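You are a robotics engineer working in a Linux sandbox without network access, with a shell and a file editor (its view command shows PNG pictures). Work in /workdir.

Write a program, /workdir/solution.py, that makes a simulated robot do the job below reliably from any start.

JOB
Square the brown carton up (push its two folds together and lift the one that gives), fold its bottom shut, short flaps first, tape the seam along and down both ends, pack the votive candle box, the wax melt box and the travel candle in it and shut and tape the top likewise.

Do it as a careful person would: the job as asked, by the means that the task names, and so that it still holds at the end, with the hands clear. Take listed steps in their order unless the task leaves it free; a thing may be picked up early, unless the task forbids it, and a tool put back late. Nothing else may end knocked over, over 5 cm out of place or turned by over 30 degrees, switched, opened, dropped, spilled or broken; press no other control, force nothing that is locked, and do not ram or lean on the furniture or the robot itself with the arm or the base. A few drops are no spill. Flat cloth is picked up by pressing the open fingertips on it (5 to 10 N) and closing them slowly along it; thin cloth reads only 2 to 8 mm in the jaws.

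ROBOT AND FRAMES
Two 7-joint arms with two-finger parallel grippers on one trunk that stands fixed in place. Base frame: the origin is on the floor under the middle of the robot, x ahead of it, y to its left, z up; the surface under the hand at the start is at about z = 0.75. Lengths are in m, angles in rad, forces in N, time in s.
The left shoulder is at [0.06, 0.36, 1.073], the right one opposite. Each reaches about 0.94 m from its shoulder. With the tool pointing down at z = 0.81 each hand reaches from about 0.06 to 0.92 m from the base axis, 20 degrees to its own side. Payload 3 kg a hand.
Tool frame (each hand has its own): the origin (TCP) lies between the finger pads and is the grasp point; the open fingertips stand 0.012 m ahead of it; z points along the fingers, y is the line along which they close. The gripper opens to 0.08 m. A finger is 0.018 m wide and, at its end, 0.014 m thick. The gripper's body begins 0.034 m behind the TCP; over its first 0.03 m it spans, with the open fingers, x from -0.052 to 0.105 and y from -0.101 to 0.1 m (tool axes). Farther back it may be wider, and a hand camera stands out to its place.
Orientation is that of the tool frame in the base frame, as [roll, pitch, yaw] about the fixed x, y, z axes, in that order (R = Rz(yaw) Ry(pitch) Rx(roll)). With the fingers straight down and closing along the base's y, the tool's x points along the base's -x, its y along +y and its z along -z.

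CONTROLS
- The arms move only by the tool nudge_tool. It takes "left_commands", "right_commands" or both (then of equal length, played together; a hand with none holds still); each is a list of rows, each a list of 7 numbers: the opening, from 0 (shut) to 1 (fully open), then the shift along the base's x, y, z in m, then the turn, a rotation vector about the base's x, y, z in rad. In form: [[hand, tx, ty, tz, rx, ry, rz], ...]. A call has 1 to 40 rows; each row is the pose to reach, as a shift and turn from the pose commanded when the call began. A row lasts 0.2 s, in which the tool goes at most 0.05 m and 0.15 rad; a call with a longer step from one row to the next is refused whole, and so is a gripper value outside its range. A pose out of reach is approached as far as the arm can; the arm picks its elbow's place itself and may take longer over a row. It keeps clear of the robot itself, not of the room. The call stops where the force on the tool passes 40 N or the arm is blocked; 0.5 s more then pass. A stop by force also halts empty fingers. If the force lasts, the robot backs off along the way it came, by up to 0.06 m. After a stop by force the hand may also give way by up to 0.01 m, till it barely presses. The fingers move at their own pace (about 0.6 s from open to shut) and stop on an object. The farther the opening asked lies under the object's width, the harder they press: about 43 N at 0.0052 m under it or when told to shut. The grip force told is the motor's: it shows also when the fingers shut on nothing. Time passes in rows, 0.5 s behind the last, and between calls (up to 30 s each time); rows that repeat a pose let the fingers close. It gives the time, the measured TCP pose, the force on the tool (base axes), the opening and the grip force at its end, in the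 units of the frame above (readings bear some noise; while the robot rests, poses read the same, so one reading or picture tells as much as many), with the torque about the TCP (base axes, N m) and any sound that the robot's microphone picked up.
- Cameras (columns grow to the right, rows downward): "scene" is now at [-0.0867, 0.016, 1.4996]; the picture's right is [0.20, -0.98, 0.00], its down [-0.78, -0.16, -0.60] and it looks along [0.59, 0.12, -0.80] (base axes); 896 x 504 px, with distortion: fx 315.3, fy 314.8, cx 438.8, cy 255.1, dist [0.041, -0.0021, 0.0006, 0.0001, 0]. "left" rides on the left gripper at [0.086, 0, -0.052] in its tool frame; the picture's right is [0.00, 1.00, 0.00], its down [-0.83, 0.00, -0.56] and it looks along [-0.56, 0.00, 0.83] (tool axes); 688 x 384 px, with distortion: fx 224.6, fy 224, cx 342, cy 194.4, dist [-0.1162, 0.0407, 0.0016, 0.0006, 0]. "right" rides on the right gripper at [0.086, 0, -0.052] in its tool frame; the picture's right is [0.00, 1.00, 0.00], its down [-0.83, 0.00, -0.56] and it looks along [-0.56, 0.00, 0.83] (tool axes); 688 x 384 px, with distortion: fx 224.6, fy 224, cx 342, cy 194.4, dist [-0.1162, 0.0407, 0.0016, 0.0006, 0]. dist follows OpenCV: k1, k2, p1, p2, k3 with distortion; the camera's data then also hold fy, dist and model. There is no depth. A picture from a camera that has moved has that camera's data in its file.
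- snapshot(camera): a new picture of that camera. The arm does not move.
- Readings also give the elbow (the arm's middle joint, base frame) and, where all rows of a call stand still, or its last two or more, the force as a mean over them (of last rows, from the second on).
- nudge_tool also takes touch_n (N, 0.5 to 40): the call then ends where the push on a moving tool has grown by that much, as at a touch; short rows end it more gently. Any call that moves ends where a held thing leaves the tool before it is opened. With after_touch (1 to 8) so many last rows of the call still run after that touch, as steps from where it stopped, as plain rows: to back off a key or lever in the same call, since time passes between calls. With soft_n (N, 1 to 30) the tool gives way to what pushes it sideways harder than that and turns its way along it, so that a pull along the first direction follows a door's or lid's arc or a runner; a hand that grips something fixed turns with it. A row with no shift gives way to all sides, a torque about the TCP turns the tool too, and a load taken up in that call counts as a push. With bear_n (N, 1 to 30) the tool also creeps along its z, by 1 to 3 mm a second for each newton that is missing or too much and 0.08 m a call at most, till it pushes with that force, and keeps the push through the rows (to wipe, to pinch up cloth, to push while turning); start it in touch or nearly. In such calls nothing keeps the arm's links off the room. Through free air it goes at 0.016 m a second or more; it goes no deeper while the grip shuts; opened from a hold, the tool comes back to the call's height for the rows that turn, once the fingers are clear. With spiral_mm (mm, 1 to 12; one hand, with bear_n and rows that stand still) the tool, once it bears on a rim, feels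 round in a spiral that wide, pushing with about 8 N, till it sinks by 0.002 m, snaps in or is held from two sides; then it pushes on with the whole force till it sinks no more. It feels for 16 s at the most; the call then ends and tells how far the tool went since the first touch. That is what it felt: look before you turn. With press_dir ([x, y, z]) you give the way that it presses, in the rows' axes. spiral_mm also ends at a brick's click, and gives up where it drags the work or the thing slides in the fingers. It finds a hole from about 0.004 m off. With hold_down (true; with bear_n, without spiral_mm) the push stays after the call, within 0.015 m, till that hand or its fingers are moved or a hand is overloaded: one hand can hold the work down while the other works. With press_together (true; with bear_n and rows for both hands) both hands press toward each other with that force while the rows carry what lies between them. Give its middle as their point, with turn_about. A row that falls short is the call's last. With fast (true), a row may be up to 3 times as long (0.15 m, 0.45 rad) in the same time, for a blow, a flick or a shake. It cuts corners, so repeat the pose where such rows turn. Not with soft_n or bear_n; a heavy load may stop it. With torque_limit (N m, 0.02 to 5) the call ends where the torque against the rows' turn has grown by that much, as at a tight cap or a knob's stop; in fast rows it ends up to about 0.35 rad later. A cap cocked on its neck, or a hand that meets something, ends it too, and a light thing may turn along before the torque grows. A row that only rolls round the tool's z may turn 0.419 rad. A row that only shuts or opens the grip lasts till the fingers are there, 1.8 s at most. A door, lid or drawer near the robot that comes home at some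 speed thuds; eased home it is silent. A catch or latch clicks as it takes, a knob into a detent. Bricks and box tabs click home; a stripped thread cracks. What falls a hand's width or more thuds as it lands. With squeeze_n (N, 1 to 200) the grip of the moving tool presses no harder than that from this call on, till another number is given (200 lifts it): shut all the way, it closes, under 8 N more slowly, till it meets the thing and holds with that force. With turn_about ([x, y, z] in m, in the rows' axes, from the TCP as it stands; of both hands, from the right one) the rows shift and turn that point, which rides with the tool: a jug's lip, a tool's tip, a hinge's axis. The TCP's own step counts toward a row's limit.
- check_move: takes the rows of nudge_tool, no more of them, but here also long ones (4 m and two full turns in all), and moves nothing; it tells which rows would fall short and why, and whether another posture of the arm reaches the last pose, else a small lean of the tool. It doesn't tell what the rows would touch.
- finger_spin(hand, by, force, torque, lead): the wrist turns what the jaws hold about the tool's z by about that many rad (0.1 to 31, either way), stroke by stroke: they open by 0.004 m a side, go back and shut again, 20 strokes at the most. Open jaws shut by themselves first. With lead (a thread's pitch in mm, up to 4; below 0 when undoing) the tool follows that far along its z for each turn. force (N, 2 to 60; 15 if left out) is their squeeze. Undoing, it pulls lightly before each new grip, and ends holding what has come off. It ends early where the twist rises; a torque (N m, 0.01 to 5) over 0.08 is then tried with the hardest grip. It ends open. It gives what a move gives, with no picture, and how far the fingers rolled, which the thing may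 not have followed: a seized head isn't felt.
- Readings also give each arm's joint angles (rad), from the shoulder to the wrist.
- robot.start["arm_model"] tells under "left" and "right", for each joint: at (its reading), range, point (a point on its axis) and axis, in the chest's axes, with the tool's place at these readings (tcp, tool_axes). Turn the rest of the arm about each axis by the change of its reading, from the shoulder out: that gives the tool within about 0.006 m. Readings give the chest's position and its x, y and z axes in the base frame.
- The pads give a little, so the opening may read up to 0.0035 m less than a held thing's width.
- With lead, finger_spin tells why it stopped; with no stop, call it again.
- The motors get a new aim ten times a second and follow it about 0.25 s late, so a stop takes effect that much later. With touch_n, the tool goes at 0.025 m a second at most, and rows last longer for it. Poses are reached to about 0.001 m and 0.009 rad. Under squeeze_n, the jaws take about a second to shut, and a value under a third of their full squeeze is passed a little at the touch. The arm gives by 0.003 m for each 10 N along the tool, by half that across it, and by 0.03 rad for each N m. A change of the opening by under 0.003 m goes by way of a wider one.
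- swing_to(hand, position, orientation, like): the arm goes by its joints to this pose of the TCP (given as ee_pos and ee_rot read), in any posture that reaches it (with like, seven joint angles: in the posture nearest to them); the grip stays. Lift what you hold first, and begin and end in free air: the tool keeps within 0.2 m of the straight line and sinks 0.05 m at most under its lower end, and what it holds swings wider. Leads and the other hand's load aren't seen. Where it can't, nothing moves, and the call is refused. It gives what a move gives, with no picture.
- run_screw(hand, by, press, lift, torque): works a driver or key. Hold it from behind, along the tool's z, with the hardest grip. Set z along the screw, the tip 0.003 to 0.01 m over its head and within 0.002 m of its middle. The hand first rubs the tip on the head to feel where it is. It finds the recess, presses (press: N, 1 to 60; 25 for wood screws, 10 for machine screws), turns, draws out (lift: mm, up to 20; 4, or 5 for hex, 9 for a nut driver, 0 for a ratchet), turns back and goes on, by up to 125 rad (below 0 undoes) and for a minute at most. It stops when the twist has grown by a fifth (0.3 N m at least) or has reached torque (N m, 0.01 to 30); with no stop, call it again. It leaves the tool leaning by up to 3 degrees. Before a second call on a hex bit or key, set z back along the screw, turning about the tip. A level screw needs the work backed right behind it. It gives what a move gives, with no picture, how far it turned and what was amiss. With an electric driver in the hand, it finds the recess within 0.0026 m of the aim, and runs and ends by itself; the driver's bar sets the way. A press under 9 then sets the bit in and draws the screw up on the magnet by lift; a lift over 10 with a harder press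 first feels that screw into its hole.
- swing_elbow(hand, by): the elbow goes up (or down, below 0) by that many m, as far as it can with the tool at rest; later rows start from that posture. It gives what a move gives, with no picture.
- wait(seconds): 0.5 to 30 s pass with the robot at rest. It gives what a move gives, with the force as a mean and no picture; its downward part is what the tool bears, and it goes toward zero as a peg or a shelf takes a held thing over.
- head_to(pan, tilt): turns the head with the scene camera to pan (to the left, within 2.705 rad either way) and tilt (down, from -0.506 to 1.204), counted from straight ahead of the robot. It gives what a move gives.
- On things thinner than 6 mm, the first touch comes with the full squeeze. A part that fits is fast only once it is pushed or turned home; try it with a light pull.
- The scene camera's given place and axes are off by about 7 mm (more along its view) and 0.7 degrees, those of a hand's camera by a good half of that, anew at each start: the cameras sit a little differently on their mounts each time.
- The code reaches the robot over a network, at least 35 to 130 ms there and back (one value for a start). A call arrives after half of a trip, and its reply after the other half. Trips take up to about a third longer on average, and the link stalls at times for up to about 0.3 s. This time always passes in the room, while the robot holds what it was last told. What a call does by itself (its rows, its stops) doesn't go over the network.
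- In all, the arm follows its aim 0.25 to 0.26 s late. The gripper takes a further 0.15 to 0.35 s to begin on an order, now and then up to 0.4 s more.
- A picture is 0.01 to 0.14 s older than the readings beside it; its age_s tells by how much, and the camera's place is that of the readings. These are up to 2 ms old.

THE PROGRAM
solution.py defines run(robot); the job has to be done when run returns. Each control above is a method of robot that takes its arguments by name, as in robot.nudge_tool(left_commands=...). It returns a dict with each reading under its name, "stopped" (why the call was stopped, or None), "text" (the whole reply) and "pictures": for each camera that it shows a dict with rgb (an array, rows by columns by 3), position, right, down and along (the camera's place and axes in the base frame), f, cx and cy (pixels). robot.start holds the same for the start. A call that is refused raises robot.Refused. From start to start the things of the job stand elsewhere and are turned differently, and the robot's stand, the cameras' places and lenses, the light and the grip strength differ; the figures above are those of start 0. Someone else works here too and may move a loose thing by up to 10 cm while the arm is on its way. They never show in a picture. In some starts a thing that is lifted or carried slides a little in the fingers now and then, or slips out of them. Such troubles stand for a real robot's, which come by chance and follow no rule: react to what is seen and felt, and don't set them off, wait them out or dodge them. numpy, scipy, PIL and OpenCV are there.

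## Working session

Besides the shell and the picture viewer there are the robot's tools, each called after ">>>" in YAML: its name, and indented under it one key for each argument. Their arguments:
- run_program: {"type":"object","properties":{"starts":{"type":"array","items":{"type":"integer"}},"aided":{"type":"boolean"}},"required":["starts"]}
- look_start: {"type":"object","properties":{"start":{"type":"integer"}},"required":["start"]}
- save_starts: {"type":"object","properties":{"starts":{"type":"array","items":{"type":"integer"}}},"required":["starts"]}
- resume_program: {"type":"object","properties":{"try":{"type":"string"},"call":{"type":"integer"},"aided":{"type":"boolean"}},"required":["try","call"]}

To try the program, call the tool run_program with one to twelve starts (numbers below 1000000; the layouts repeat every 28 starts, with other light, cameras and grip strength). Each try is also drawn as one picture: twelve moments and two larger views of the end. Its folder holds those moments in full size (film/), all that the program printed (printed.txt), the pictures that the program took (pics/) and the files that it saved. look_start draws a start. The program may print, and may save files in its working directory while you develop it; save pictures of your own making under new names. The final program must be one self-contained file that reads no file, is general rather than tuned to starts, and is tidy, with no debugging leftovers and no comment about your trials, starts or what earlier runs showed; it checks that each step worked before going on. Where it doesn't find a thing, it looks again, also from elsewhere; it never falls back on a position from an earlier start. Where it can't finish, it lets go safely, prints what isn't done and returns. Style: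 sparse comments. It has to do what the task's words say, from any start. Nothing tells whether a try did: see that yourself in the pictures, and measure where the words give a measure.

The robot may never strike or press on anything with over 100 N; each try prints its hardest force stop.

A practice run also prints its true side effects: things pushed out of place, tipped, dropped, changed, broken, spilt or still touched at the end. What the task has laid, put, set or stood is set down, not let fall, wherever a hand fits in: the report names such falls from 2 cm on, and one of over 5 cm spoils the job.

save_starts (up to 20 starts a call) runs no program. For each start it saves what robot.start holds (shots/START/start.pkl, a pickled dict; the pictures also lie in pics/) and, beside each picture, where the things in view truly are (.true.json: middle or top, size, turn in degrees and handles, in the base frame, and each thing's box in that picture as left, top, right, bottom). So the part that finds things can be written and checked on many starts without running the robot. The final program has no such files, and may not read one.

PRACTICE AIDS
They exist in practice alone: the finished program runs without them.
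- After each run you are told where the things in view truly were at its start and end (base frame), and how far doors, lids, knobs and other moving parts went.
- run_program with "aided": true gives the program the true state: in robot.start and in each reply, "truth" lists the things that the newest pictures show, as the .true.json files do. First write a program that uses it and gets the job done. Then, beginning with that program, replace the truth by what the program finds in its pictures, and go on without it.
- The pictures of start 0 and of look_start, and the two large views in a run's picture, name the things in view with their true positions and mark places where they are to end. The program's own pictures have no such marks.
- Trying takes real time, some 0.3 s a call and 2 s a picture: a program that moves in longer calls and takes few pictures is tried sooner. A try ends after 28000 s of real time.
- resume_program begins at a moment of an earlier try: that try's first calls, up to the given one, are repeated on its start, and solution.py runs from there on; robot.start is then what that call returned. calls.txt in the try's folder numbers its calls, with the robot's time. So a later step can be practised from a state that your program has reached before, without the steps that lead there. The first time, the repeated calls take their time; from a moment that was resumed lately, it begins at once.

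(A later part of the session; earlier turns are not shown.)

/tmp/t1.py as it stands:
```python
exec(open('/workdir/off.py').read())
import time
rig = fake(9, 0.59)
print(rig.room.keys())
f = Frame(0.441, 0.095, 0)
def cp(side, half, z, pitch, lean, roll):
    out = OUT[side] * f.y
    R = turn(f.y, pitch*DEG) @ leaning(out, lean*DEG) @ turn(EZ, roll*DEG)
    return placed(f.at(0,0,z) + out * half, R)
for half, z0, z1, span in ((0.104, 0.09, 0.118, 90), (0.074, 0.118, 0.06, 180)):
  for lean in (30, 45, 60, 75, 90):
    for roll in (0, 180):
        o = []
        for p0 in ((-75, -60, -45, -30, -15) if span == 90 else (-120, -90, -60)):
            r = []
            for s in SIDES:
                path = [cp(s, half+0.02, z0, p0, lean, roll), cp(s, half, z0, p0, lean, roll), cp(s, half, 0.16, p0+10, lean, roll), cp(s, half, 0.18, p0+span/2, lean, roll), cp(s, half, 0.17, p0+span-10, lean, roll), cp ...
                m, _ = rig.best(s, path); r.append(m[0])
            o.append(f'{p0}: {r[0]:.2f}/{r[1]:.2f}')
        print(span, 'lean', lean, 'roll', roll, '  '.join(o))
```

```bash
cd /workdir; cat src/b_arm.py src/c_rig.py
```

```text
def lattice(xs, ys, zs, radius):
    return [(x, y, z, radius) for x in xs for y in ys for z in zs]


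# Balls (x, y, z, radius) that cover the hand, in the tool frame.
HAND = np.array(
    lattice([0], np.linspace(-0.082, 0.082, 7), [-0.056, -0.088], 0.023)
    + lattice([-0.036], [0], [-0.055, -0.07], 0.02)
    + lattice([0.092], [0], [-0.062], 0.026)
    + lattice([0.06], [0], [-0.09], 0.018)
    + lattice([0], [0], [-0.135, -0.18], 0.05))
GUN_BALLS = np.array(
    [(-0.072 + 0.028 * np.cos(a), 0.027 + 0.028 * np.sin(a), 0, 0.029) for a in np.arange(8) * np.pi / 4]
    + lattice([0.1, 0.06], [0], [0], 0.018) + lattice([-0.172, -0.145], [-0.025], [-0.014, 0.014], 0.016))
# Balls that cover the links: link, x, y (inward), z from the shoulder with all joints at zero, radius.
LINKS = np.array([
    (1, 0, 0, 0.1, 0.07), (2, 0, 0, 0.2, 0.07), (2, 0.03, 0, 0.28, 0.07),
    (2, 0.0825, 0.045, 0.316, 0.065), (2, 0.0825, -0.045, 0.316, 0.065),
    (3, 0.02, 0, 0.37, 0.07), (3, 0, 0, 0.44, 0.065), (4, 0, 0.01, 0.5, 0.062),
    (4, 0, 0.06, 0.56, 0.045), (4, 0, 0.085, 0.63, 0.04), (4, 0, 0.07, 0.7, 0.058),
    (5, 0, 0, 0.7, 0.055), (5, -0.088, 0, 0.665, 0.052), (5, -0.088, 0, 0.71, 0.052)])


def finger_balls(opening):
    half = opening * 0.04
    return np.array(lattice([-0.002, 0.002], both(half + 0.007), [0.005, -0.004], 0.007) + lattice([0], both(half + 0.012), [-0.021], 0.012))


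def hand_balls(poses, *extra):
    """The balls of a hand along a path, in the room."""
    balls = np.vstack([HAND, *extra])
    return np.vstack([np.column_stack([p + balls[:, :3] @ R.T, balls[:, 3]]) for p, R in dense(poses)])


def clearance(balls, blocks):
    return min([1.0] + [(block.distance(balls[:, :3]) - balls[:, 3]).min() for block in blocks])


class Arm:
    def __init__(self, side, model, chest):
        self.side, self.limits = side, np.array(model['range'], float)
        self.points = np.array(model['point'], float) + chest
        self.axes = np.array([unit(a) for a in model['axis']])
        self.cross = np.array([np.cross(np.eye(3), a) for a in self.axes])
        self.tcp = np.array(model['tcp'], float) + chest
        self.tool = Rotation.from_matrix(np.array(model['tool_axes']).T).as_matrix()
        self.zero = np.array(model['at'], float)
        R, t = self.links(np.zeros((1, 7)))
        link = LINKS[:, 0].astype(int)
        upright = vec(*self.points[0, :2], chest[2]) + LINKS[:, 1:4] * [1, -OUT[side], 1]
        self.link, self.balls = link, np.einsum('bji,bj->bi', R[0, link], upright - t[0, link])

    def links(self, q):
        d = (q - self.zero)[:, :, None, None]
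        r = np.eye(3) + np.sin(d) * self.cross + (1 - np.cos(d)) * (self.cross @ self.cross)
        shift = self.points - np.einsum('njab,jb->nja', r, self.points)
        R, t = r.copy(), shift.copy()
        for j in range(1, 7):
            R[:, j] = R[:, j - 1] @ r[:, j]
            t[:, j] = t[:, j - 1] + np.einsum('nab,nb->na', R[:, j - 1], shift[:, j])
        return R, t

    def forward(self, q):
        R, t = self.links(q)
        p = R[:, 6] @ self.tcp + t[:, 6]
        axes = np.einsum('njab,jb->nja', R, self.axes)
        points = np.einsum('njab,jb->nja', R, self.points) + t
        J = np.concatenate([np.cross(axes, p[:, None] - points), axes], 2).transpose(0, 2, 1)
        return p, R[:, 6] @ self.tool, J

    def approach(self, q, pose, damping=1e-5, most=0.4):
        p, R, J = self.forward(q)
        error = np.concatenate([pose[0] - p, Rotation.from_matrix(pose[1] @ R.transpose(0, 2, 1)).as_rotvec()], 1)
        JJ = J @ J.transpose(0, 2, 1) + damping * np.eye(6)
        dq = np.einsum('nij,ni->nj', J, np.linalg.solve(JJ, error[..., None])[..., 0])
        return q + dq * np.minimum(1, most / (np.abs(dq).max(1, keepdims=True) + 1e-9)), np.abs(error).max(1)

    def postures(self, pose, near):
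        """Postures with the elbow up that reach a pose."""
        rng = np.random.default_rng(0)
        low, high = vec(-1.6, -0.9, -1.6, 1.0, -2.4, 0.0, -3.3), vec(1.6, 1.2, 1.6, 2.9, 2.4, 2.6, 1.8)
        q = np.vstack([near + rng.normal(0, 0.35, (40, 7)), rng.uniform(low, high, (120, 7))])
        for k in range(30):
            q, error = self.approach(q, pose, 1e-3 if k < 24 else 1e-6)
            q = np.clip(q, *self.limits.T)
        q = q[(error < 1e-3) & (np.abs(q[:, [0, 2]]) < 2.2).all(1)]
        return q[np.unique(np.round(q / 0.25), axis=0, return_index=True)[1]] if len(q) else q

    def follow(self, q, poses):
        """The joints' least motion along the poses, and how far it falls short of them."""
        track, short = [], np.zeros(len(q))
        for pose in poses:
            q = self.approach(self.approach(q, pose)[0], pose)[0]
            q, error = self.approach(q, pose)
            short = np.maximum(short, error)
            track.append(q)
        return np.stack(track, 1), short

    def body(self, q, extra=()):
        """Balls of links, hand and load for joint angles of any leading shape."""
        R, t = self.links(q.reshape(-1, 7))
        hand = np.vstack([HAND, *extra])
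        at = np.concatenate([np.einsum('nbij,bj->nbi', R[:, self.link], self.balls) + t[:, self.link],
                             np.einsum('nij,bj->nbi', R[:, 6], hand[:, :3] @ self.tool.T + self.tcp) + t[:, 6, None]], 1)
        return at.reshape(*q.shape[:-1], -1, 3), np.concatenate([LINKS[:, 4], hand[:, 3]])

    def ease(self, track):
        """How far a track keeps from the joints' limits and from singular postures."""
        limit = np.minimum(track - self.limits[:, 0], self.limits[:, 1] - track).min((1, 2))
        J = self.forward(track.reshape(-1, 7))[2] * vec(3, 3, 3, 1, 1, 1)[:, None]
        agility = np.linalg.svd(J, compute_uv=False)[:, -1].reshape(track.shape[:2]).min(1)
        return limit, agility


class Rig:
    """Both arms: keeps the commanded poses, picks postures and keeps clear of the room."""

    def __init__(self, robot):
        self.robot, self.now = robot, dict(robot.start)
        chest = np.array(self.now['chest position'], float)
        self.arm = {s: Arm(s, self.now['arm_model'][s], chest) for s in SIDES}
        self.aimed = {s: self.pose(s) for s in SIDES}
        self.grip = {s: min(1.0, self.width(s) / 0.08) for s in SIDES}
        self.load = {s: [] for s in SIDES}
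        self.room, self.heard = {}, ''

    def pose(self, side):
        return np.array(self.now[side + '_ee_pos']), Rotation.from_euler('xyz', self.now[side + '_ee_rot']).as_matrix()

    def force(self, side):
        return np.array(self.now[side + '_contact_force'])

    def width(self, side):
        return self.now[side + '_grip_width']

    def joints(self, side):
        return np.array(self.now[side + '_joint angles'])

    def shifted(self, side, by):
        return self.aimed[side][0] + by, self.aimed[side][1]

    def read(self, reply):
        self.now.update(reply)
        self.heard += ' '.join(line for line in reply['text'].split('\n') if line.startswith('heard'))

    def wait(self, seconds=0.5):
        self.read(self.robot.wait(seconds=seconds))

    def move(self, paths, step=0.045, angle=0.14, **options):
        """Plays waypoints (position, rotation[, opening]) of one or both hands together; tells if it was stopped."""
        last, grip, rows = dict(self.aimed), dict(self.grip), {s: [] for s in paths}
        for k in range(max(map(len, paths.values()))):
            goal = {s: path[min(k, len(path) - 1)] for s, path in paths.items()}
            n = max(steps(last[s], goal[s], step, angle) for s in paths)
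            for s in paths:
                grip[s] = goal[s][2] if len(goal[s]) > 2 else grip[s]
                rows[s] += [(*between(last[s], goal[s], (i + 1) / n), grip[s]) for i in range(n)]
                last[s] = goal[s][:2]
        audit(self, rows)  # DEV
        for first in range(0, len(next(iter(rows.values()))), 40):
            part = {s: rows[s][first:first + 40] for s in paths}
            commands = {s + '_commands': [[float(g), *map(float, p - self.aimed[s][0]), *map(float, rotvec(R @ self.aimed[s][1].T))]
                                          for p, R, g in part[s]] for s in paths}
            self.read(self.robot.nudge_tool(**commands, **options))
            stopped = bool(self.now['stopped']) or 'out of reach' in self.now['text']
            for s in paths:
                self.aimed[s], self.grip[s] = part[s][-1][:2], part[s][-1][2]
                stopped |= steps(self.pose(s), self.aimed[s], 0.025, 0.15) > 1
            trace(self, paths, stopped, options)  # DEV
            if stopped:
                self.aimed.update({s: self.pose(s) for s in paths})
                return True
        return False

    def go(self, paths, **options):
        if self.move(paths, **options):
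            raise Failed('a move was stopped')

    def set_grip(self, side, opening):
        self.move({side: [(*self.aimed[side], opening)]})

    def bear(self, ways, force, most, give=GIVE, rest=0.0):
        """Moves hands on, each its way, till they press with a force; tells how far each went."""
        gone = dict.fromkeys(ways, 0.0)
        for _ in range(14):
            missing = {s: force + (self.force(s) - rest) @ way for s, way in ways.items()}
            if max(missing.values()) < 0.2 * force:
                return gone
            if max(gone.values()) >= most:
                break
            by = {s: np.clip(missing[s] * give * (1.5 if missing[s] > 0.8 * force else 1), 0, 0.004) for s in ways}
            self.go({s: [self.shifted(s, ways[s] * by[s])] for s in ways})
            gone = {s: gone[s] + by[s] for s in ways}
        raise Failed('a hand met nothing to press on')

    def body(self, side, q, opening=None):
        return self.arm[side].body(q, [finger_balls(self.grip[side] if opening is None else opening), *self.load[side]])

    def gaps(self, side, track, ignore=(), opening=None):
        """The least clearance of the links and of the hand, for each track."""
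        at, radius = self.body(side, track, opening)
        gap, links, hand = np.full(at.shape[:-1], 1.0), len(LINKS), len(LINKS) + len(HAND)
        gap[..., :hand] = at[..., :hand, 2] - TABLE
        for name, blocks in self.room.items():
            for block in blocks * (name not in ignore):
                gap = np.minimum(gap, block.distance(at))
        gap = (gap - radius).min(1)
        return gap[:, :links].min(1), gap[:, links:].min(1)

    def rate(self, side, q, poses, ignore=(), opening=None, slack=(0, 0)):
        """Rates start postures for a path: 1 is ample, under 0 impossible."""
        track, short = self.arm[side].follow(q, dense(poses))
        limit, agility = self.arm[side].ease(track)
        links, hand = self.gaps(side, track, ignore, opening)
        marks = np.array([(limit - 0.06) / 0.25, (agility - 0.05) / 0.15, (links + slack[0]) / 0.04,
                          0.3 + (hand + slack[1]) / 0.015, 2 - short / 0.001])
        self.marks = marks  # DEV
        return np.minimum(marks, 1).min(0) + 0.03 * np.minimum(marks[:3], 3).sum(0), track

    def best(self, side, poses, ignore=(), opening=None):
        q = self.arm[side].postures(poses[0], self.joints(side))
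        if not len(q):
            return np.array([-9.0]), None
        marks, track = self.rate(side, q, poses, ignore, opening)
        order = np.argsort(-marks + 0.02 * np.abs(q - self.joints(side)).sum(1))
        self.marks = self.marks[:, order]  # DEV
        return marks[order], track[order]

    def choose(self, options, ignore=(), opening=None, enough=0.9):
        """The first option (side, poses, ...) that is ample, else the best, with its mark."""
        best = -9.0, None
        for option in options:
            mark = self.best(option[0], option[1], ignore, opening)[0][0]
            if mark > best[0] + 0.05:
                best = mark, option
            if mark > enough:
                break
        return best

    def apart(self, side, track, other_track):
        (a, ra), (b, rb) = self.body(side, track), self.body(OTHER[side], other_track)
        return (np.linalg.norm(a[..., :, None, :] - b[..., None, :, :], axis=-1) - ra[:, None] - rb).min()

    def reach(self, side, poses, opening=None, ignore=('carton',)):
        """Brings a hand to the first of the poses, in a posture from which it can follow the rest."""
        opening = self.grip[side] if opening is None else opening
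        marks, tracks = self.best(side, poses, ignore, opening)
        note_mark(self, side, marks)  # DEV
        if marks[0] < 0:
            raise Failed(f'the {side} hand cannot reach its place')
        here, goal, now = self.aimed[side], poses[0][:2], self.joints(side)[None]
        other = self.joints(OTHER[side])[None]
        slack = np.maximum(0, 0.012 - np.minimum(np.ravel(self.gaps(side, now[None])), np.ravel(self.gaps(side, tracks[:1, :1]))))
        least = min(0.02, self.apart(side, now, other) - 0.003, self.apart(side, tracks[0, :1], other) - 0.003)
        for route in self.routes(here, goal):
            mark, track = self.rate(side, now, [here] + route, slack=slack)
            if mark[0] > 0 and self.marks_clear(side, track, slack) and self.apart(side, track[0], other) > least:
                if self.rate(side, track[:, -1], poses, ignore, opening)[0][0] > min(0.85, marks[0] - 0.15):
                    return self.go({side: [(*w, opening) for w in route]})
        for mark, track in zip(marks[:8], tracks):
            for up, down in ((0, 0), (0.1, 0), (0, 0.1), (0.1, 0.1), (0.2, 0.1), (0.2, 0.2)):
                rise, rising = self.rate(side, now, [here, raised(here, up)], slack=slack)
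                fall, falling = self.rate(side, track[:1], [goal, raised(goal, down)], slack=slack)
                swing = np.linspace(rising[0, -1], falling[0, -1], 24)
                gap = min(*np.ravel(self.gaps(side, swing[None])), self.apart(side, swing, other))
                if min(mark - marks[0] + 0.25, mark) < 0 or (up and rise[0] < 0) or fall[0] < 0 or gap < 0.015:
                    continue
                if up or opening != self.grip[side]:
                    self.go({side: [(*raised(here, up), opening)]})
                    here, now = self.aimed[side], self.joints(side)[None]
                if self.swing(side, raised(goal, down), swing[-1]):
                    return self.go({side: [goal]})
        raise Failed(f'there is no clear way for the {side} arm')

    def marks_clear(self, side, track, slack):
        return (np.ravel(self.gaps(side, track)) + slack).min() > 0.008

    @staticmethod
    def routes(here, goal):
        yield [goal]
        top = max(here[0][2], goal[0][2])
        for z in (top, top + 0.08, top + 0.16):
            yield [raised(here, z - here[0][2]), raised(goal, z - goal[0][2]), goal]

    def swing(self, side, pose, like):
        try:
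            self.read(self.robot.swing_to(hand=side, position=pose[0].tolist(), like=like.tolist(),
                                          orientation=Rotation.from_matrix(pose[1]).as_euler('xyz').tolist()))
        except self.robot.Refused as e:
            print('  swing refused', str(e)[:150])  # DEV
            return False
        self.aimed[side] = self.pose(side)
        note_swing(self, side, like)  # DEV
        if self.now['stopped']:
            raise Failed('a swing was stopped')
        return True
```

```bash
cd /workdir; cat src/d_view.py src/e_things.py
```

```text
# Colours as ranges of log(red / green), log(blue / green) and log(green), each counted from the table's.
COLOURS = {
    'table': ((-0.13, 0.17), (-0.17, 0.15), (-9, 9)),
    'card': ((0.28, 0.8), (-0.65, -0.04), (-9, 9)),
    'carton': ((0.26, 1.0), (-1.9, -0.02), (-9, 9)),
    'red': ((1.0, 9), (-0.45, 0.5), (-9, 9)),
    'green': ((-9, -0.17), (-0.8, 0.2), (-9, 9)),
    'purple': ((0.3, 9), (0.5, 9), (-9, 9)),
    'blue': ((-9, 0.1), (0.45, 9), (-9, 9)),
    'white': ((0.12, 0.38), (0.07, 0.34), (-0.35, 9))}
MOUNT_SPREAD = {'scene': [0.007] * 3 + [0.012] * 3, 'left': [0.004] * 3 + [0.007] * 3, 'right': [0.004] * 3 + [0.007] * 3}


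class Camera:
    def __init__(self, name):
        self.name, self.mount, self.table = name, np.zeros(6), vec(-0.25, -0.23, 4.7)


class View:
    """A picture without its distortion; the balls are what hides the room in it."""

    def __init__(self, camera, picture, balls=()):
        self.camera, self.position = camera, np.array(picture['position'], float)
        self.axes = np.column_stack([picture['right'], picture['down'], picture['along']]).astype(float)
        self.focal, self.middle = vec(picture['f'], picture['fy']), vec(picture['cx'], picture['cy'])
        K = np.array([[self.focal[0], 0, self.middle[0]], [0, self.focal[1], self.middle[1]], [0, 0, 1]])
        raw = np.ascontiguousarray(picture['rgb'])
        self.size = raw.shape[1::-1]
        maps = cv2.initUndistortRectifyMap(K, np.array(picture['dist'], float), None, K, self.size, cv2.CV_32FC1)
        self.rgb = cv2.remap(raw, *maps, cv2.INTER_CUBIC).astype(np.float32)
        clear = cv2.erode(cv2.remap(np.ones(raw.shape[:2], np.uint8), *maps, cv2.INTER_NEAREST), np.ones((5, 5)), borderValue=0)
        for centre, radius in balls:
            at, depth = self.project(centre)
            if depth > radius + 0.02 and np.abs(at).max() < 5000:
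                slant = np.linalg.norm(centre - self.position) / depth
                cv2.circle(clear, tuple(map(int, at)), int(self.focal[0] * radius / depth * slant), 0, -1)
        self.clear = clear > 0
        log = np.log(cv2.GaussianBlur(self.rgb, (0, 0), 0.8) + 6)
        tone = np.dstack([log[..., 0] - log[..., 1], log[..., 2] - log[..., 1], log[..., 1]])
        like = (np.abs(tone - camera.table)[..., :2] < 0.16).all(-1) & self.clear
        if like.sum() > 8000:
            camera.table = np.median(tone[like], 0)
        self.tone, self.masks = tone - camera.table, {}

    def mask(self, colour):
        if colour not in self.masks:
            if colour.startswith('not '):
                self.masks[colour] = ~self.mask(colour[4:]) & self.clear
            else:
                low, high = np.array(COLOURS[colour]).T
                self.masks[colour] = ((self.tone > low) & (self.tone < high)).all(-1) & self.clear
        return self.masks[colour]

    def project(self, points, mount=None):
        mount = self.camera.mount if mount is None else mount
        p = ((points - self.position) @ self.axes - mount[:3]) @ turn(mount[3:])
        return p[..., :2] / np.maximum(p[..., 2:], 1e-3) * self.focal + self.middle, p[..., 2]

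    def pick(self, image, pixels):
        at = np.rint(np.clip(pixels, 0, np.subtract(self.size, 1))).astype(int)
        return image[at[..., 1], at[..., 0]]

    def shows(self, colour, points):
        """1 where a point shows the colour, -1 where it shows another, 0 where it is not in view."""
        return self.pick(2 * self.mask(colour).astype(np.int8) - self.clear, self.project(points)[0])

    def outline(self, parts):
        """Points on the outline of convex parts: two corner numbers and a share each, and their outward normals."""
        cover, found, first = np.zeros(self.size[::-1], np.uint8), [], 0
        for part in parts:
            at, depth = self.project(part)
            if depth.min() > 0.015:
                hull = cv2.convexHull(at.astype(np.float32), returnPoints=False).ravel()
                cv2.fillConvexPoly(cover, np.rint(at[hull] * 16).astype(np.int32), 1, shift=4)
                for i, j in zip(hull, np.roll(hull, -1)):
                    along = at[j] - at[i]
                    length = np.linalg.norm(along)
                    n = min(150, int(length / 4 + 0.75))
                    found += [(first + i, first + j, (k + 0.5) / n, along[1] / length, -along[0] / length) for k in range(n)]
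            first += len(part)
        found = np.reshape(found, (-1, 5))
        at = self.project(on_edges(np.vstack(parts), found))[0]
        free = (self.pick(cover, at + 2 * found[:, 3:]) == 0) & (self.pick(cover, at + 4 * found[:, 3:]) == 0)
        keep = free & self.pick(self.clear, at)
        return found[keep], at[keep]

    def edges(self, parts, inside, outside, reach):
        """For points of the outline, the nearest place where the one colour gives way to the other."""
        found, at = self.outline(parts)
        if not len(found):
            return found, at, 0
        normal, offsets = found[:, None, 3:], np.arange(-reach - 4, reach + 5)
        line = at[:, None] + normal * offsets[:, None]
        a, b = self.pick(self.mask(inside), line) * 1.0, self.pick(self.mask(outside), line) * 1.0
        step = sum(a[:, 4 - k:len(offsets) - 4 - k] + b[:, 4 + k:len(offsets) - 4 + k] for k in (1, 2, 3, 4))
        best = np.argmax(step - np.abs(offsets[4:-4]) * 0.8 / reach, 1)
        line = (at + normal[:, 0] * (best - reach)[:, None])[:, None] + normal * np.arange(-3.5, 3.6, 0.5)[:, None]
        colour = cv2.remap(self.rgb, line.astype(np.float32), None, cv2.INTER_LINEAR)
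        near, far = colour[:, :3].mean(1), colour[:, -3:].mean(1)
        mix = np.einsum('nki,ni->nk', colour - far[:, None], near - far) / (((near - far) ** 2).sum(1, keepdims=True) + 1)
        edge = line[:, 0] + normal[:, 0] * (0.5 * np.clip(mix, 0, 1).sum(1) - 0.25)[:, None]
        keep = step[np.arange(len(best)), best] >= 6
        return found[keep], edge[keep], len(found)


def on_edges(corners, found):
    a, b = corners[found[:, 0].astype(int)], corners[found[:, 1].astype(int)]
    return a + (b - a) * found[:, 2:3]


class Model:
    """A thing's looks: convex parts that depend on some values, set down at x, y and yaw."""

    def __init__(self, parts, inside, outside=None, values=(), spread=()):
        self.parts, self.inside, self.outside = parts, inside, outside or 'not ' + inside
        self.values, self.spread, self.play = np.array(values, float), np.array(spread, float), (0.03, 0.03, 0.3)

    def placed(self, state):
        frame = Frame(*state[:3])
        return [frame.o + part @ frame.R.T for part in self.parts(*state[3:])]

    def sample(self, count=60):
        rng, parts = np.random.default_rng(1), self.parts(*self.values)
        sizes = np.array([np.sort(np.ptp(part, axis=0))[1:].prod() for part in parts])
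        return np.vstack([rng.dirichlet(np.full(len(part), 1.2 / len(part)), int(np.ceil(count * size / sizes.sum()))) @ part
                          for part, size in zip(parts, sizes)])


class Fit:
    """The states of some models that best explain their outlines; cameras that are named are set right as well."""

    def __init__(self, views, models, frames, cameras=(), reaches=(14, 7, 4)):
        start = np.concatenate([[*f.o[:2], f.yaw, *m.values] for m, f in zip(models, frames)] + [np.zeros(6)] * len(cameras))
        spread = np.concatenate([[*m.play, *m.spread] for m in models] + [MOUNT_SPREAD[c.name] for c in cameras])
        cuts = np.cumsum([3 + len(m.values) for m in models] + [6] * len(cameras))[:-1]

        def misses(x, pairs):
            blocks = np.split(start + x * spread, cuts)
            corners = [np.vstack(m.placed(state)) for m, state in zip(models, blocks)]
            mounts = dict(zip(cameras, blocks[len(models):]))
            return np.concatenate([((view.project(on_edges(corners[k], found), mounts.get(view.camera))[0] - edge) * found[:, 3:]).sum(1)
                                   for view, k, found, edge, _ in pairs])

        x = np.zeros(len(start))
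        x[len(x) - 6 * len(cameras):] = np.ravel([c.mount / MOUNT_SPREAD[c.name] for c in cameras])
        for reach in reaches:
            states = np.split(start + x * spread, cuts)
            pairs = [(view, k, *view.edges(m.placed(states[k]), m.inside, m.outside, reach)) for view in views for k, m in enumerate(models)]
            for scale in (reach / 2, reach / 3, reach / 5, reach / 5):
                miss = misses(x, pairs)
                J = np.column_stack([(misses(x + 1e-3 * e, pairs) - miss) / 1e-3 for e in np.eye(len(x))])
                weight = 0.25 / (1 + (miss / scale) ** 2) ** 2
                H = J.T @ (J * weight[:, None]) + np.eye(len(x))
                x = x - np.linalg.solve(H, J.T @ (weight * miss) + x)
            states = np.split(start + x * spread, cuts)
            for camera, mount in zip(cameras, states[len(models):]):
                camera.mount = mount
        self.states = states[:len(models)]
        self.frame, self.values = Frame(*states[0][:3]), states[0][3:]
        self.doubt = (np.sqrt(np.diag(np.linalg.inv(H))) * spread)[:3]
        self.count = int((np.abs(misses(x, pairs)) < 1.5).sum())
        self.agree = self.count / max(1, sum(len(pair[2]) for pair in pairs))
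        self.found = self.count / max(1, sum(pair[4] for pair in pairs))
        self.pairs = pairs  # DEV


def search(views, clues, places, yaws):
    """Tries points (colour, points, weight) at each place and yaw; gives the marks by yaw and place."""
    marks = np.zeros((len(yaws), len(places)))
    for k, yaw in enumerate(yaws):
        for colour, points, weight in clues:
            at = places[:, None] + points @ turn(EZ, yaw).T
            seen = np.array([view.shows(colour, at) for view in views])
            marks[k] += weight * ((seen > 0).sum(0) / np.maximum(np.abs(seen).sum(0), 1)).mean(1)
    return marks


def best_place(views, clues, places, yaws):
    marks = search(views, clues, places, yaws)
    k, i = np.unravel_index(np.argmax(marks), marks.shape)
    return Frame(*places[i, :2], yaws[k]), marks[k, i]


def grid(frame, xs, ys, step):
    x, y = np.meshgrid(np.arange(xs[0], xs[1] + 1e-6, step), np.arange(ys[0], ys[1] + 1e-6, step))
    return frame.o + np.column_stack([x.ravel(), y.ravel()]) @ frame.R[:, :2].T


def box(xs, ys, zs):
    return np.array([(x, y, z) for x in xs for y in ys for z in zs], float)


def drum(x, y, radius, zs):
    return np.array([(x + radius * np.cos(a), y + radius * np.sin(a), z) for a in np.arange(20) * np.pi / 10 for z in zs])


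def flat_parts():
    """The flat carton's walls and flaps; the fold that stays is at +y, the bottom flaps are at -x."""
    def panel(half, *ends):
        return np.vstack([box(both(half), (y,), (z - CARD / 2, z + CARD / 2)) for y, z in ends])
    return [part for long, short, end in ((0.048, 0.048, FOLD), (0.1183, 0.1145, FOLD - 0.003)) for part in (
        panel(long, (end, 0.002), (-0.03, 0.002)), panel(short, (-0.03, 0.002), (-end, 0.002)),
        panel(short, (end, 0.006), (0.03, 0.0105)), panel(long, (0.03, 0.0105), (-end, 0.0105)))]


def gun_parts():
    """The red handle and hub of the tape gun lying on its side, from the place where it is held."""
    section = [(y * (0.0065 + 0.0045 * np.cos(a)), GUN_MIDDLE + z * (0.0103 + 0.0045 * np.sin(a)))
               for y in (-1, 1) for z in (-1, 1) for a in (0, np.pi / 4, np.pi / 2)]
    return [np.array([(x, y, z) for x in (-0.1155, 0.0117) for y, z in section]), drum(0.0716, 0.0266, 0.0383, (0.053,))]


# How the carton may stand: the turn from upright, and whether the lower flaps are shut.
STANCES = {'tube': (turn(EY, -np.pi / 2) @ turn(EZ, np.pi / 2), False), 'inverted': (np.eye(3), False),
           'side': (turn(EY, np.pi / 2), True), 'upright': (np.eye(3), True)}


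def carton_parts(stance, shear, *angles):
    """The squared carton: its walls and its upper flaps (left, right, far, near), then the lower ones."""
    R, shut = STANCES[stance]
    parts = [box(both(HALF_LONG + CARD / 2), both(HALF_WIDE + CARD / 2), (-TALL / 2 - shut * CARD / 2, TALL / 2 - CARD / 2))]
    hinges = [(EY, HALF_WIDE, 0.099, TALL / 2), (-EY, HALF_WIDE, 0.099, TALL / 2),
              (EX, HALF_LONG, 0.067, TALL / 2 - CARD), (-EX, HALF_LONG, 0.067, TALL / 2 - CARD)]
    for k, angle in enumerate(angles):
        (out, half, width, height), up = hinges[k % 4], EZ if k < 4 else -EZ
        axes = [up * np.cos(angle) - out * np.sin(angle), np.cross(up, out), up * np.sin(angle) + out * np.cos(angle)]
        parts.append(out * half + up * height + box((0, FLAP), both(width), both(CARD / 2)) @ axes)
    parts = [(part + np.outer(part[:, 1], EX * np.tan(shear))) @ R.T for part in parts]
    lift = {'tube': HALF_WIDE + CARD / 2, 'side': HALF_LONG + CARD / 2}.get(stance, RIM.get(stance, 0) - TALL / 2)
    return [part + EZ * lift for part in parts]


def carton_model(stance, long=0.0, short=0.0):
    lower = [] if STANCES[stance][1] else [0] * 4
    values, spread = [0, long, long, short, short] + lower, [3, 8, 8, 8, 8] + [2] * len(lower)
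    return Model(lambda *v: carton_parts(stance, *v), 'carton', 'table', np.multiply(values, DEG), np.multiply(spread, DEG))


FLAT = Model(flat_parts, 'card', 'table')
GUN = Model(gun_parts, 'red')
GOODS = {'votive candle box': ('green', (0.09, 0.046, 0.04)), 'wax melt box': ('purple', (0.085, 0.05, 0.028)),
         'travel candle': ('blue', (0.056, 0.056, 0.04))}
LEAFLET = Model(lambda: [np.vstack([box((0, 0.193), both(0.21), (0,)), box((0.0965,), both(0.21), (0.265,))])], 'white')


def goods_model(name):
    colour, (long, wide, tall) = GOODS[name]
    return Model(lambda: [drum(0, 0, wide / 2, (0, tall)) if long == wide else box(both(long / 2), both(wide / 2), (0, tall))], colour)


def find_table(views):
    """The table's front left corner, with x along its depth."""
    cells = grid(Frame(0, 0, 0), (0.1, 1.4), (-0.9, 1.0), 0.005)
    seen = np.array([view.shows('table', cells) for view in views])
    green = ((seen > 0).sum(0) > 0.4 * np.abs(seen).sum(0)).reshape(-1, len(np.unique(cells[:, 0])))
    green = cells[ndimage.binary_opening(green, iterations=3).ravel()]
    if len(green) < 3000:
        raise Failed('the table is not in view')

    def sharpness(yaw):
        depth = green @ turn(EZ, yaw)[:, 0]
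        return np.maximum(0, 0.03 - np.abs(depth - np.percentile(depth, 0.1))).sum()

    yaw = max(np.arange(-65, 65, 0.5) * DEG, key=sharpness)
    local = green @ turn(EZ, yaw)
    return Frame(*(turn(EZ, yaw) @ vec(np.percentile(local[:, 0], 0.3) - 0.002, np.percentile(local[:, 1], 99.9) + 0.005, 0))[:2], yaw)


def find_leaflets(views, table):
    """The standing leaflets, by the middle of their front foot."""
    ys = np.linspace(-0.2, 0.2, 14)
    face = np.array([(0.364 * z, y, z) for y in ys for z in (0.006, 0.012)] + [(0.364 * z, y, z) for y in both(0.203) for z in (0.03, 0.06, 0.09)])
    around = np.array([(-0.01, y, 0) for y in ys] + [(x, y, 0) for y in both(0.222) for x in (-0.005, 0.005, 0.015)])
    clues, found = [('white', face, 1), ('white', around, -1)], []
    places, yaws = grid(table, (0.2, 0.66), (-1.5, -0.15), 0.01), table.yaw + np.arange(-16, 17, 2) * DEG
    marks = search(views, clues, places, yaws)
    while marks.max() > 0.33 and len(found) < 3:
        k, i = np.unravel_index(np.argmax(marks), marks.shape)
        rough = Frame(*places[i, :2], yaws[k])
        found.append(best_place(views, clues, grid(rough, both(0.012), both(0.03), 0.003), rough.yaw + np.arange(-3, 4) * DEG)[0])
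        found[-1].mark = marks.max()  # DEV
        marks[:, np.abs(rough.local(places)[:, 1]) < 0.4] = 0
    return found


def find_flat(views, places):
    ring = np.array([(x, y, 0) for x in both(0.13) for y in np.linspace(-0.16, 0.16, 8)] + [(x, y, 0) for y in both(0.182) for x in np.linspace(-0.11, 0.11, 6)])
    inner = np.array([(x, y, 0.01) for x in np.linspace(-0.105, 0.105, 6) for y in np.linspace(-0.157, 0.157, 8)])
    return best_place(views, [('card', inner, 1), ('card', ring, -0.5)], places, np.arange(-90, 90, 6) * DEG)


def slot_side(views, frame):
    """Positive if the dark slots between the flaps lie toward the frame's +y."""
    def darkest(view, y):
        points = np.array([[frame.at(x, y + dy, 0.011) for x in (-0.1, -0.085, -0.07, 0.07, 0.085, 0.1)] for dy in np.linspace(-0.012, 0.012, 17)])
        at = view.project(points)[0]
        light = view.pick(view.tone[..., 2], at)
        return ((np.median(light, 0) - light.min(0)) * view.pick(view.clear, at).all(0)).mean()
    return sum(darkest(view, 0.03) - darkest(view, -0.03) for view in views)


def find(views, model, places, yaws):
    return best_place(views, [(model.inside, model.sample(), 1)], places, yaws)
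```

```bash
cd /workdir; cat src/f_moves.py src/z_dev.py off.py t1.py lay.py mk.sh last.sh
```

```text
def look_pose(f, side, out=0.15, height=0.33):
    return f.at(-0.03, OUT[side] * out, height), leaning(OUT[side] * f.y, 10 * DEG)


class Squaring:
    """Poses at the two folds of the flat carton: the left hand backs one, the right hand lifts the other."""

    def __init__(self, f):
        self.f, self.gives, self.long, self.pushed = f, -FOLD - 0.002, 0.204, dict.fromkeys(SIDES, 0.0)

    def left(self, y, z):
        return self.f.at(0, y, z), leaning(self.f.y, 5 * DEG)

    def right(self, y, z):
        return placed(self.f.at(0, y, z), turn(self.f.x, 5 * DEG) @ self.f.R @ DOWN, (0, -0.04, TIP))

    def beside(self, side, gap):
        return self.left(FOLD + 0.012 + gap, 0.0138) if side == 'left' else self.right(-FOLD - 0.002 - gap, 0.0095)

    def opening(self, side, angle):
        a, push = angle * DEG, np.interp(angle, [15, 25, 45], [1, 0.7, 0.3]) * self.pushed[side]
        stays = self.gives + self.long + 0.14 * np.cos(min(a, np.pi / 4)) - 0.04 * min(angle, 45) / 45
        if side == 'left':
            off = max(0.009 + 0.004 * np.sin(a), 0.043 - 0.054 / np.tan(a) + 0.004 / np.sin(a))
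            return self.left(stays + off - push, 0.0135 + 0.003 * min(1, angle / 20))
        under = np.interp(angle, [2, 60, 78], [0.004, 0.006, 0.011])
        return self.right(stays - self.long - 0.14 * np.cos(a) - 0.004 * np.sin(a) + push, 0.008 + 0.14 * np.sin(a) - under)

    def path(self, side):
        angles = (2, 25, 45, 65, 85) + (110, 135) * (side == 'right')
        path = [raised(self.beside(side, 0.008), 0.1), self.beside(side, 0.008)] + [self.opening(side, a) for a in angles]
        return path + [raised(path[-1], 0.1)]

    def tube(self):
        return self.f.moved(0, self.gives + self.long / 2 + 0.14 * np.cos(np.pi / 4) - 0.04)


class Tipping:
    """Both hands clasp the carton and carry it through a quarter turn about the line between them."""

    KINDS = {  # half width, outline in x and z and the clasped point (from the walls' middle), the hands' pitch
        'tube': (0.1035, both(0.1185), both(0.074), (0, 0.025), (-32, 58)),
        'inverted': (0.074, both(0.1035), (-0.1185, 0.05), (0.02, 0.01), (55, -35)),
        'side': (0.074, (-0.05, 0.1185), both(0.1035), (0.022, 0.045), (62, -28))}

    def __init__(self, stance, start, end):
        self.start, self.end = start, end
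        self.half, xs, zs, self.grab, self.pitch = self.KINDS[stance]
        self.corners = box(xs, (0,), zs)

    def pose(self, side, share, gap=0.0, lift=0.0):
        f = self.start.toward(self.end, np.clip(2 * share - 0.5, 0, 1))
        angle, out = (self.pitch[1] - self.pitch[0]) * share * DEG, OUT[side] * f.y
        height = -(self.corners @ turn(EY, angle).T)[:, 2].min()
        point = f.at(*(turn(EY, angle) @ vec(self.grab[0], 0, self.grab[1]))) + EZ * (height + lift) + out * (self.half + gap)
        return placed(point, turn(f.y, self.pitch[0] * DEG + angle) @ leaning(out, 52 * DEG, -1), (0.009, 0, TIP))

    def carry(self, side, gap=0.0):
        return [self.pose(side, share, gap, 0.012) for share in np.linspace(0, 1, 11)]

    def path(self, side):
        return ([self.pose(side, 0, 0.035, 0.09), self.pose(side, 0, 0.012)] + self.carry(side)
                + [self.pose(side, 1), self.pose(side, 1, 0.012), self.pose(side, 1, 0.04, 0.09)])


class Flap:
    """One of the upper flaps; angles are in degrees, 0 upright and 90 shut."""

    def __init__(self, f, rim, out, across):
        """out points from the carton's middle to the hinge; across is the place along it, as x and y."""
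        long = abs(out @ f.y) > 0.5
        self.out, self.hinge = out, f.at(*across, rim - CARD * (not long)) + out * (HALF_WIDE if long else HALF_LONG)

    def along(self, angle):
        return EZ * np.cos(angle * DEG) - self.out * np.sin(angle * DEG)

    def edge(self, angle, force):
        """Where a fingertip is sent to press down on the free edge with a force."""
        return self.hinge + self.along(angle) * (FLAP + 0.001) + EZ * (CARD / 2 * abs(np.sin(angle * DEG)) - force * GIVE)

    def face(self, angle, R, gap=0.0, side=1, r=0.048):
        """The fingertips on the outer (1) or inner (-1) face; they roll from corner to corner, so that nothing slips."""
        normal = side * self.along(angle - 90)
        corner = -0.009 * np.sign(R[:, 0] @ normal)
        r -= corner * side * np.sign(R[:, 0] @ self.out)
        return placed(self.hinge + self.along(angle) * r + normal * (CARD / 2 + gap), R, (corner, 0, TIP))


class Folding:
    """Poses for shutting the upper flaps. Pressing on their edges keeps the force on the light carton downward."""

    def __init__(self, f, rim):
        self.f, self.rim = f, rim
        self.shorts = [Flap(f, rim, end * f.x, (0, 0.028)) for end in (1, -1)]
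        self.longs = {'left': Flap(f, rim, f.y, (-0.06, 0)), 'right': Flap(f, rim, -f.y, (0.045, 0))}

    def short(self, k, angle, force=None):
        force = np.interp(angle, [15, 40, 90], [9, 6, 4]) if force is None else force
        flap, beyond = self.shorts[k], 0.018 * np.tan(max(0, angle - 90) * DEG)
        return placed(flap.edge(angle, force) + flap.out * 0.004 + EZ * beyond, leaning(self.f.y, 0))

    def hold(self, lift=0.0):
        return placed(self.f.at(0, 0.04, self.rim - 0.005 + lift), leaning(self.f.y, 0))

    def right(self, angle, force=None):
        force = np.interp(angle, [15, 45, 90], [11, 7, 16]) if force is None else force
        return placed(self.longs['right'].edge(angle, force), leaning(-self.f.y, np.interp(angle, [0, 45], [22, 32]) * DEG))

    def right_face(self, angle, gap=0.0):
        return self.longs['right'].face(angle, leaning(-self.f.y, 35 * DEG), gap, r=0.05)

    def left(self, angle, force=None):
        force = np.interp(angle, [15, 45, 90], [12, 7, 9]) if force is None else force
        return placed(self.longs['left'].edge(angle, force), leaning(unit(self.f.y - self.f.x), 30 * DEG), (0.009, 0, TIP))

    def pin(self, lift=0.0):
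        return placed(self.f.at(0.03, 0.06, self.rim + CARD / 2 + lift), leaning(self.f.y, 45 * DEG), (0.009, 0, TIP))

    def wing(self, side, angle, face, gap=0.0):
        out = OUT[side] * self.f.y
        return Flap(self.f, self.rim, out, (0, 0)).face(angle, leaning(out, (35 if face > 0 else 20) * DEG), gap, face)

    def short_path(self):
        return [raised(self.short(0, 0), 0.03), self.short(0, 0), self.short(0, 100), raised(self.short(1, 0), 0.03),
                self.short(1, 0), self.short(1, 100), self.hold(0.1), self.hold()]

    def right_path(self):
        return [raised(self.right(0), 0.035), self.right(0), self.right(45), self.right_face(90)]

    def left_path(self):
        return [raised(self.left(0), 0.035), self.left(0), self.left(45), self.left(90), raised(self.left(90), 0.04)]


class Taping:
    """Poses of the hand for the gun's roller: up the far end, along the seam and down the near end."""

    TAIL, FAR, TOP, NEAR, CUT = 0.052, 100, 85, 36, 64
    END = HALF_LONG + CARD / 2 + ROLLER

    def __init__(self, f, rim, held=(np.zeros(3), np.eye(3))):
        self.f, self.top, self.held = f, rim + CARD / 2, held
        self.low = self.top - self.TAIL

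    def pose(self, x, z, pitch, y=0.0):
        G = self.f.R @ turn(EY, pitch * DEG) @ turn(EX, np.pi / 2)
        return self.f.at(x, y, z) + G @ (vec(-0.1745, 0.031, 0) + self.held[0]), G @ self.held[1] @ DOWN

    def cutting(self, x, pitch):
        """The gun tilted at the near end, so that its blade comes to the wall in the roller's stead."""
        blade = 0.024 * np.sin(pitch * DEG) - 0.0075 * np.cos(pitch * DEG)
        return self.pose(x - max(0, blade - ROLLER), self.low, pitch)

    def path(self):
        end, top = self.END, self.top + ROLLER
        return [self.pose(end + 0.015, top + 0.04, self.FAR), self.pose(end + 0.012, self.low, self.FAR), self.pose(end, top, self.FAR),
                self.pose(0, top, self.TOP), self.pose(-end, top, self.NEAR + 4), self.pose(-end, self.low, self.NEAR),
                self.cutting(-end, self.CUT), self.pose(-end - 0.025, top + 0.04, self.CUT)]


def work_paths(f):
    """The hands' paths (side, poses, opening, load) with the carton standing at a frame, the tightest first."""
    paths = []
    for rim in sorted(RIM.values()):
        folding = Folding(f, rim)
        paths += [('right', Taping(f, rim).path(), 0.28, [GUN_BALLS]), ('left', folding.left_path(), 0, []),
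                  ('left', [folding.pin(0.04), folding.pin()], 0.9, []), ('left', folding.short_path(), 0, []),
                  ('right', folding.right_path(), 0.5, [])]
    return [(side, Tipping(stance, f, f).path(side), 0.6, []) for side in SIDES for stance in Tipping.KINDS] + paths


np.set_printoptions(precision=4, suppress=True, linewidth=170, legacy='1.25')
import json, pickle
def trace(rig, paths, stopped, options):
    extra = [l[:150] for l in rig.now['text'].split('\n') if l.split(':')[0].split('_')[0] not in ('t', 'left', 'right', 'chest position', 'chest axes', 'head pan, tilt', 'stops so far') and 'so far' not in l and 'joints allow' not in l and not l.startswith('stopped') and 'rip' not in l.replace('grip', '')]
    if extra: print('  TEXT', round(rig.now['t']), extra)
    if stopped and not ('touch_n' in options and 'changed' in str(rig.now['stopped'])):
        print('  STOP', round(rig.now['t'], 1), str(rig.now['stopped'])[:110], [(s, rig.pose(s)[0] - rig.aimed[s][0]) for s in paths])
def note_mark(rig, side, marks):
    if marks[0] < 0.5: print(f'  LOW {rig.now["t"]:.0f} {side} {marks[0]:.2f}', rig.marks[:, 0].round(2) if marks[0] > -9 else '')
def note_swing(rig, side, like):
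    d = np.abs(rig.joints(side) - like).max()
    if d > 0.2 or rig.now['stopped']: print('  SWING', side, d.round(2), rig.now['stopped'] or '')
    trace(rig, {}, False, {})
def T(rig): return {t['name']: t for t in rig.now.get('truth', [])}
def state(rig, tag=''):
    o = []
    for n, t in T(rig).items():
        if 'flap' in n: w = n.split(); o.append(f"{w[3][0].upper()}{w[2][0] if w[2] != 'back' else 'k'}{t['now']:.0f}")
        elif 'wall' in n and ('left' in n or 'right' in n): o.append(f"sq{t['now']:.0f}")
    F = lambda v: ','.join(f'{x:.0f}' for x in v + 0.0).replace('-0', '0')
    o = [x for x in o if not (x[0] in 'TB' and abs(float(x[2:])) < 3)]
    if sum(x[0] == 'B' and abs(float(x[2:]) - 90) < 2 for x in o) >= 3: o = [x for x in o if not (x[0] == 'B' and abs(float(x[2:]) - 90) < 2)] + ['B=']
    print(round(rig.now['t']), tag, 'L', F(rig.force('left')), 'R', F(rig.force('right')), ' '.join(sorted(set(o))))
def audit(rig, rows):
    tr = {}
    for s in SIDES:
        if s not in rows: tr[s] = rig.joints(s)[None]; continue
        t, short = rig.arm[s].follow(rig.joints(s)[None], [r[:2] for r in rows[s]]); tr[s] = t[0]
        lim, ag = rig.arm[s].ease(t)
        bad = [f'{n} {min(g[0][0], g[1][0]):.3f}' for n in rig.room for g in [rig.gaps(s, t, [k for k in rig.room if k != n])] if n != 'carton' and min(g[0][0], g[1][0]) < -0.001]
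        if lim[0] < 0.05 or ag[0] < 0.05 or bad: print(f'  AUDIT {rig.now["t"]:.0f} {s} limit {lim[0]:.2f} agility {ag[0]:.2f}', bad)
    gap = rig.apart('left', tr['left'], tr['right'])
    if gap < 0.0: print(f'  AUDIT {rig.now["t"]:.0f} apart {gap:.3f}')
import pickle, glob, json, sys, time
src = ''.join(open(f).read() for f in sorted(glob.glob('/workdir/src/[a-y]_*.py'))) + open('/workdir/src/z_dev.py').read()
exec(src)
class Fake:
    def __init__(s, n):
        s.start = pickle.load(open(f'/workdir/shots/{n}/start.pkl', 'rb'))
def fake(n): return Rig(Fake(n))
from off import *
rig=fake(9); f=Frame(0,0,0)
for st in Tipping.KINDS:
    b=hand_balls(Tipping(st,f,f).path('left'),finger_balls(0.6)); z=b[:,2]-b[:,3]-TABLE
    print(st,'lowest',z.min().round(3),[(h,(b[z<h,1]+b[z<h,3]).max().round(3),b[z<h,0].min().round(2),b[z<h,0].max().round(2)) for h in (0.042,0.06) if (z<h).any()])
for side in SIDES:
    b=hand_balls(Squaring(f).path(side),finger_balls(1)); z=b[:,2]-b[:,3]-TABLE
    print(side,[(h,(np.abs(b[z<h,1])+b[z<h,3]).max().round(3),b[z<h,0].min().round(2),b[z<h,0].max().round(2)) for h in (0.042,0.06)])
rig.room['wall']=[Block(f,(-1,2),(0.58,1.2),(-1,2)),Block(f,(-1,2),(0.53,1.2),(0.21,0.26))]
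for x,y,a in [(0.36,0.1,0),(0.4,0.1,0),(0.45,0.1,0),(0.55,0.1,0),(0.62,0.1,0),(0.45,0.17,0),(0.6,-0.27,0),(0.6,-0.27,-20),(0.6,-0.27,-45),(0.55,-0.33,-20)]:
    t=time.time(); o=[]
    for side,p,op,load in work_paths(Frame(x,y,a*DEG)):
        rig.load[side]=load; m=rig.best(side,p,(),op)[0][0]; o.append(f'{m:.1f}'+('LAKHS'[rig.marks[:,0].argmin()] if m<0.6 else ' ')); rig.load[side]=[]
    print(x,y,a,*o,f'{time.time()-t:.1f}s')
import json,glob,cv2,numpy as np,sys
from vis import *
def truth(n):
    o={}
    for cam in ('left','right','scene'):
        t=json.load(open(f'shots/{n}/pics/000_{cam}.true.json')); t=t if isinstance(t,list) else t['things']
        o.update({x['name']:x for x in t})
    return o
if __name__=='__main__':
    ims=[]
    res=0.0032; xr=(0.15,1.1); yr=(-0.62,0.7)
    for n in range(28):
        c=load(f'shots/{n}/pics/000_scene.png'); im=top(c,0.75,xr,yr,res,0.1)
        im=(255*(im/255.)**0.7).astype('u1')
        for k,t in truth(n).items():
            if 'size' in t and 'centre' in t:
                a=np.radians(t['yaw']); s=np.array(t['size'])/2
                P=np.array(t['centre'][:2])+np.array([[1,1],[1,-1],[-1,-1],[-1,1]])*s[:2]@np.array([[np.cos(a),np.sin(a)],[-np.sin(a),np.cos(a)]])
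                cv2.polylines(im,[np.c_[(yr[1]-P[:,1])/res,(xr[1]-P[:,0])/res].astype('i4')],True,(0,255,255),1)
        cv2.putText(im,str(n),(30,20),0,0.7,(0,0,255),2); ims.append(im)
    for k in range(2):
        p=ims[k*16:k*16+16]
        cv2.imwrite(f'v/lay{k}.png',np.vstack([np.hstack(p[i:i+4]) for i in range(0,len(p),4)]))
#!/bin/bash
# mk.sh exp.py : builds solution.py from the sources and an experiment
cd /workdir; cat src/[a-y]_*.py src/z_dev.py "$@" > solution.py; python3 -m py_compile solution.py
#!/bin/bash
cd /workdir; d=$(ls -d runs/* | tail -1); echo $d; cut -c1-${W:-260} $d/printed.txt | tail -${N:-80}
f=$(ls $d/x*.png 2>/dev/null); [ -n "$f" ] && python3 sheet.py v/a.png ${1:-3} ${2:-0.7} $f
```

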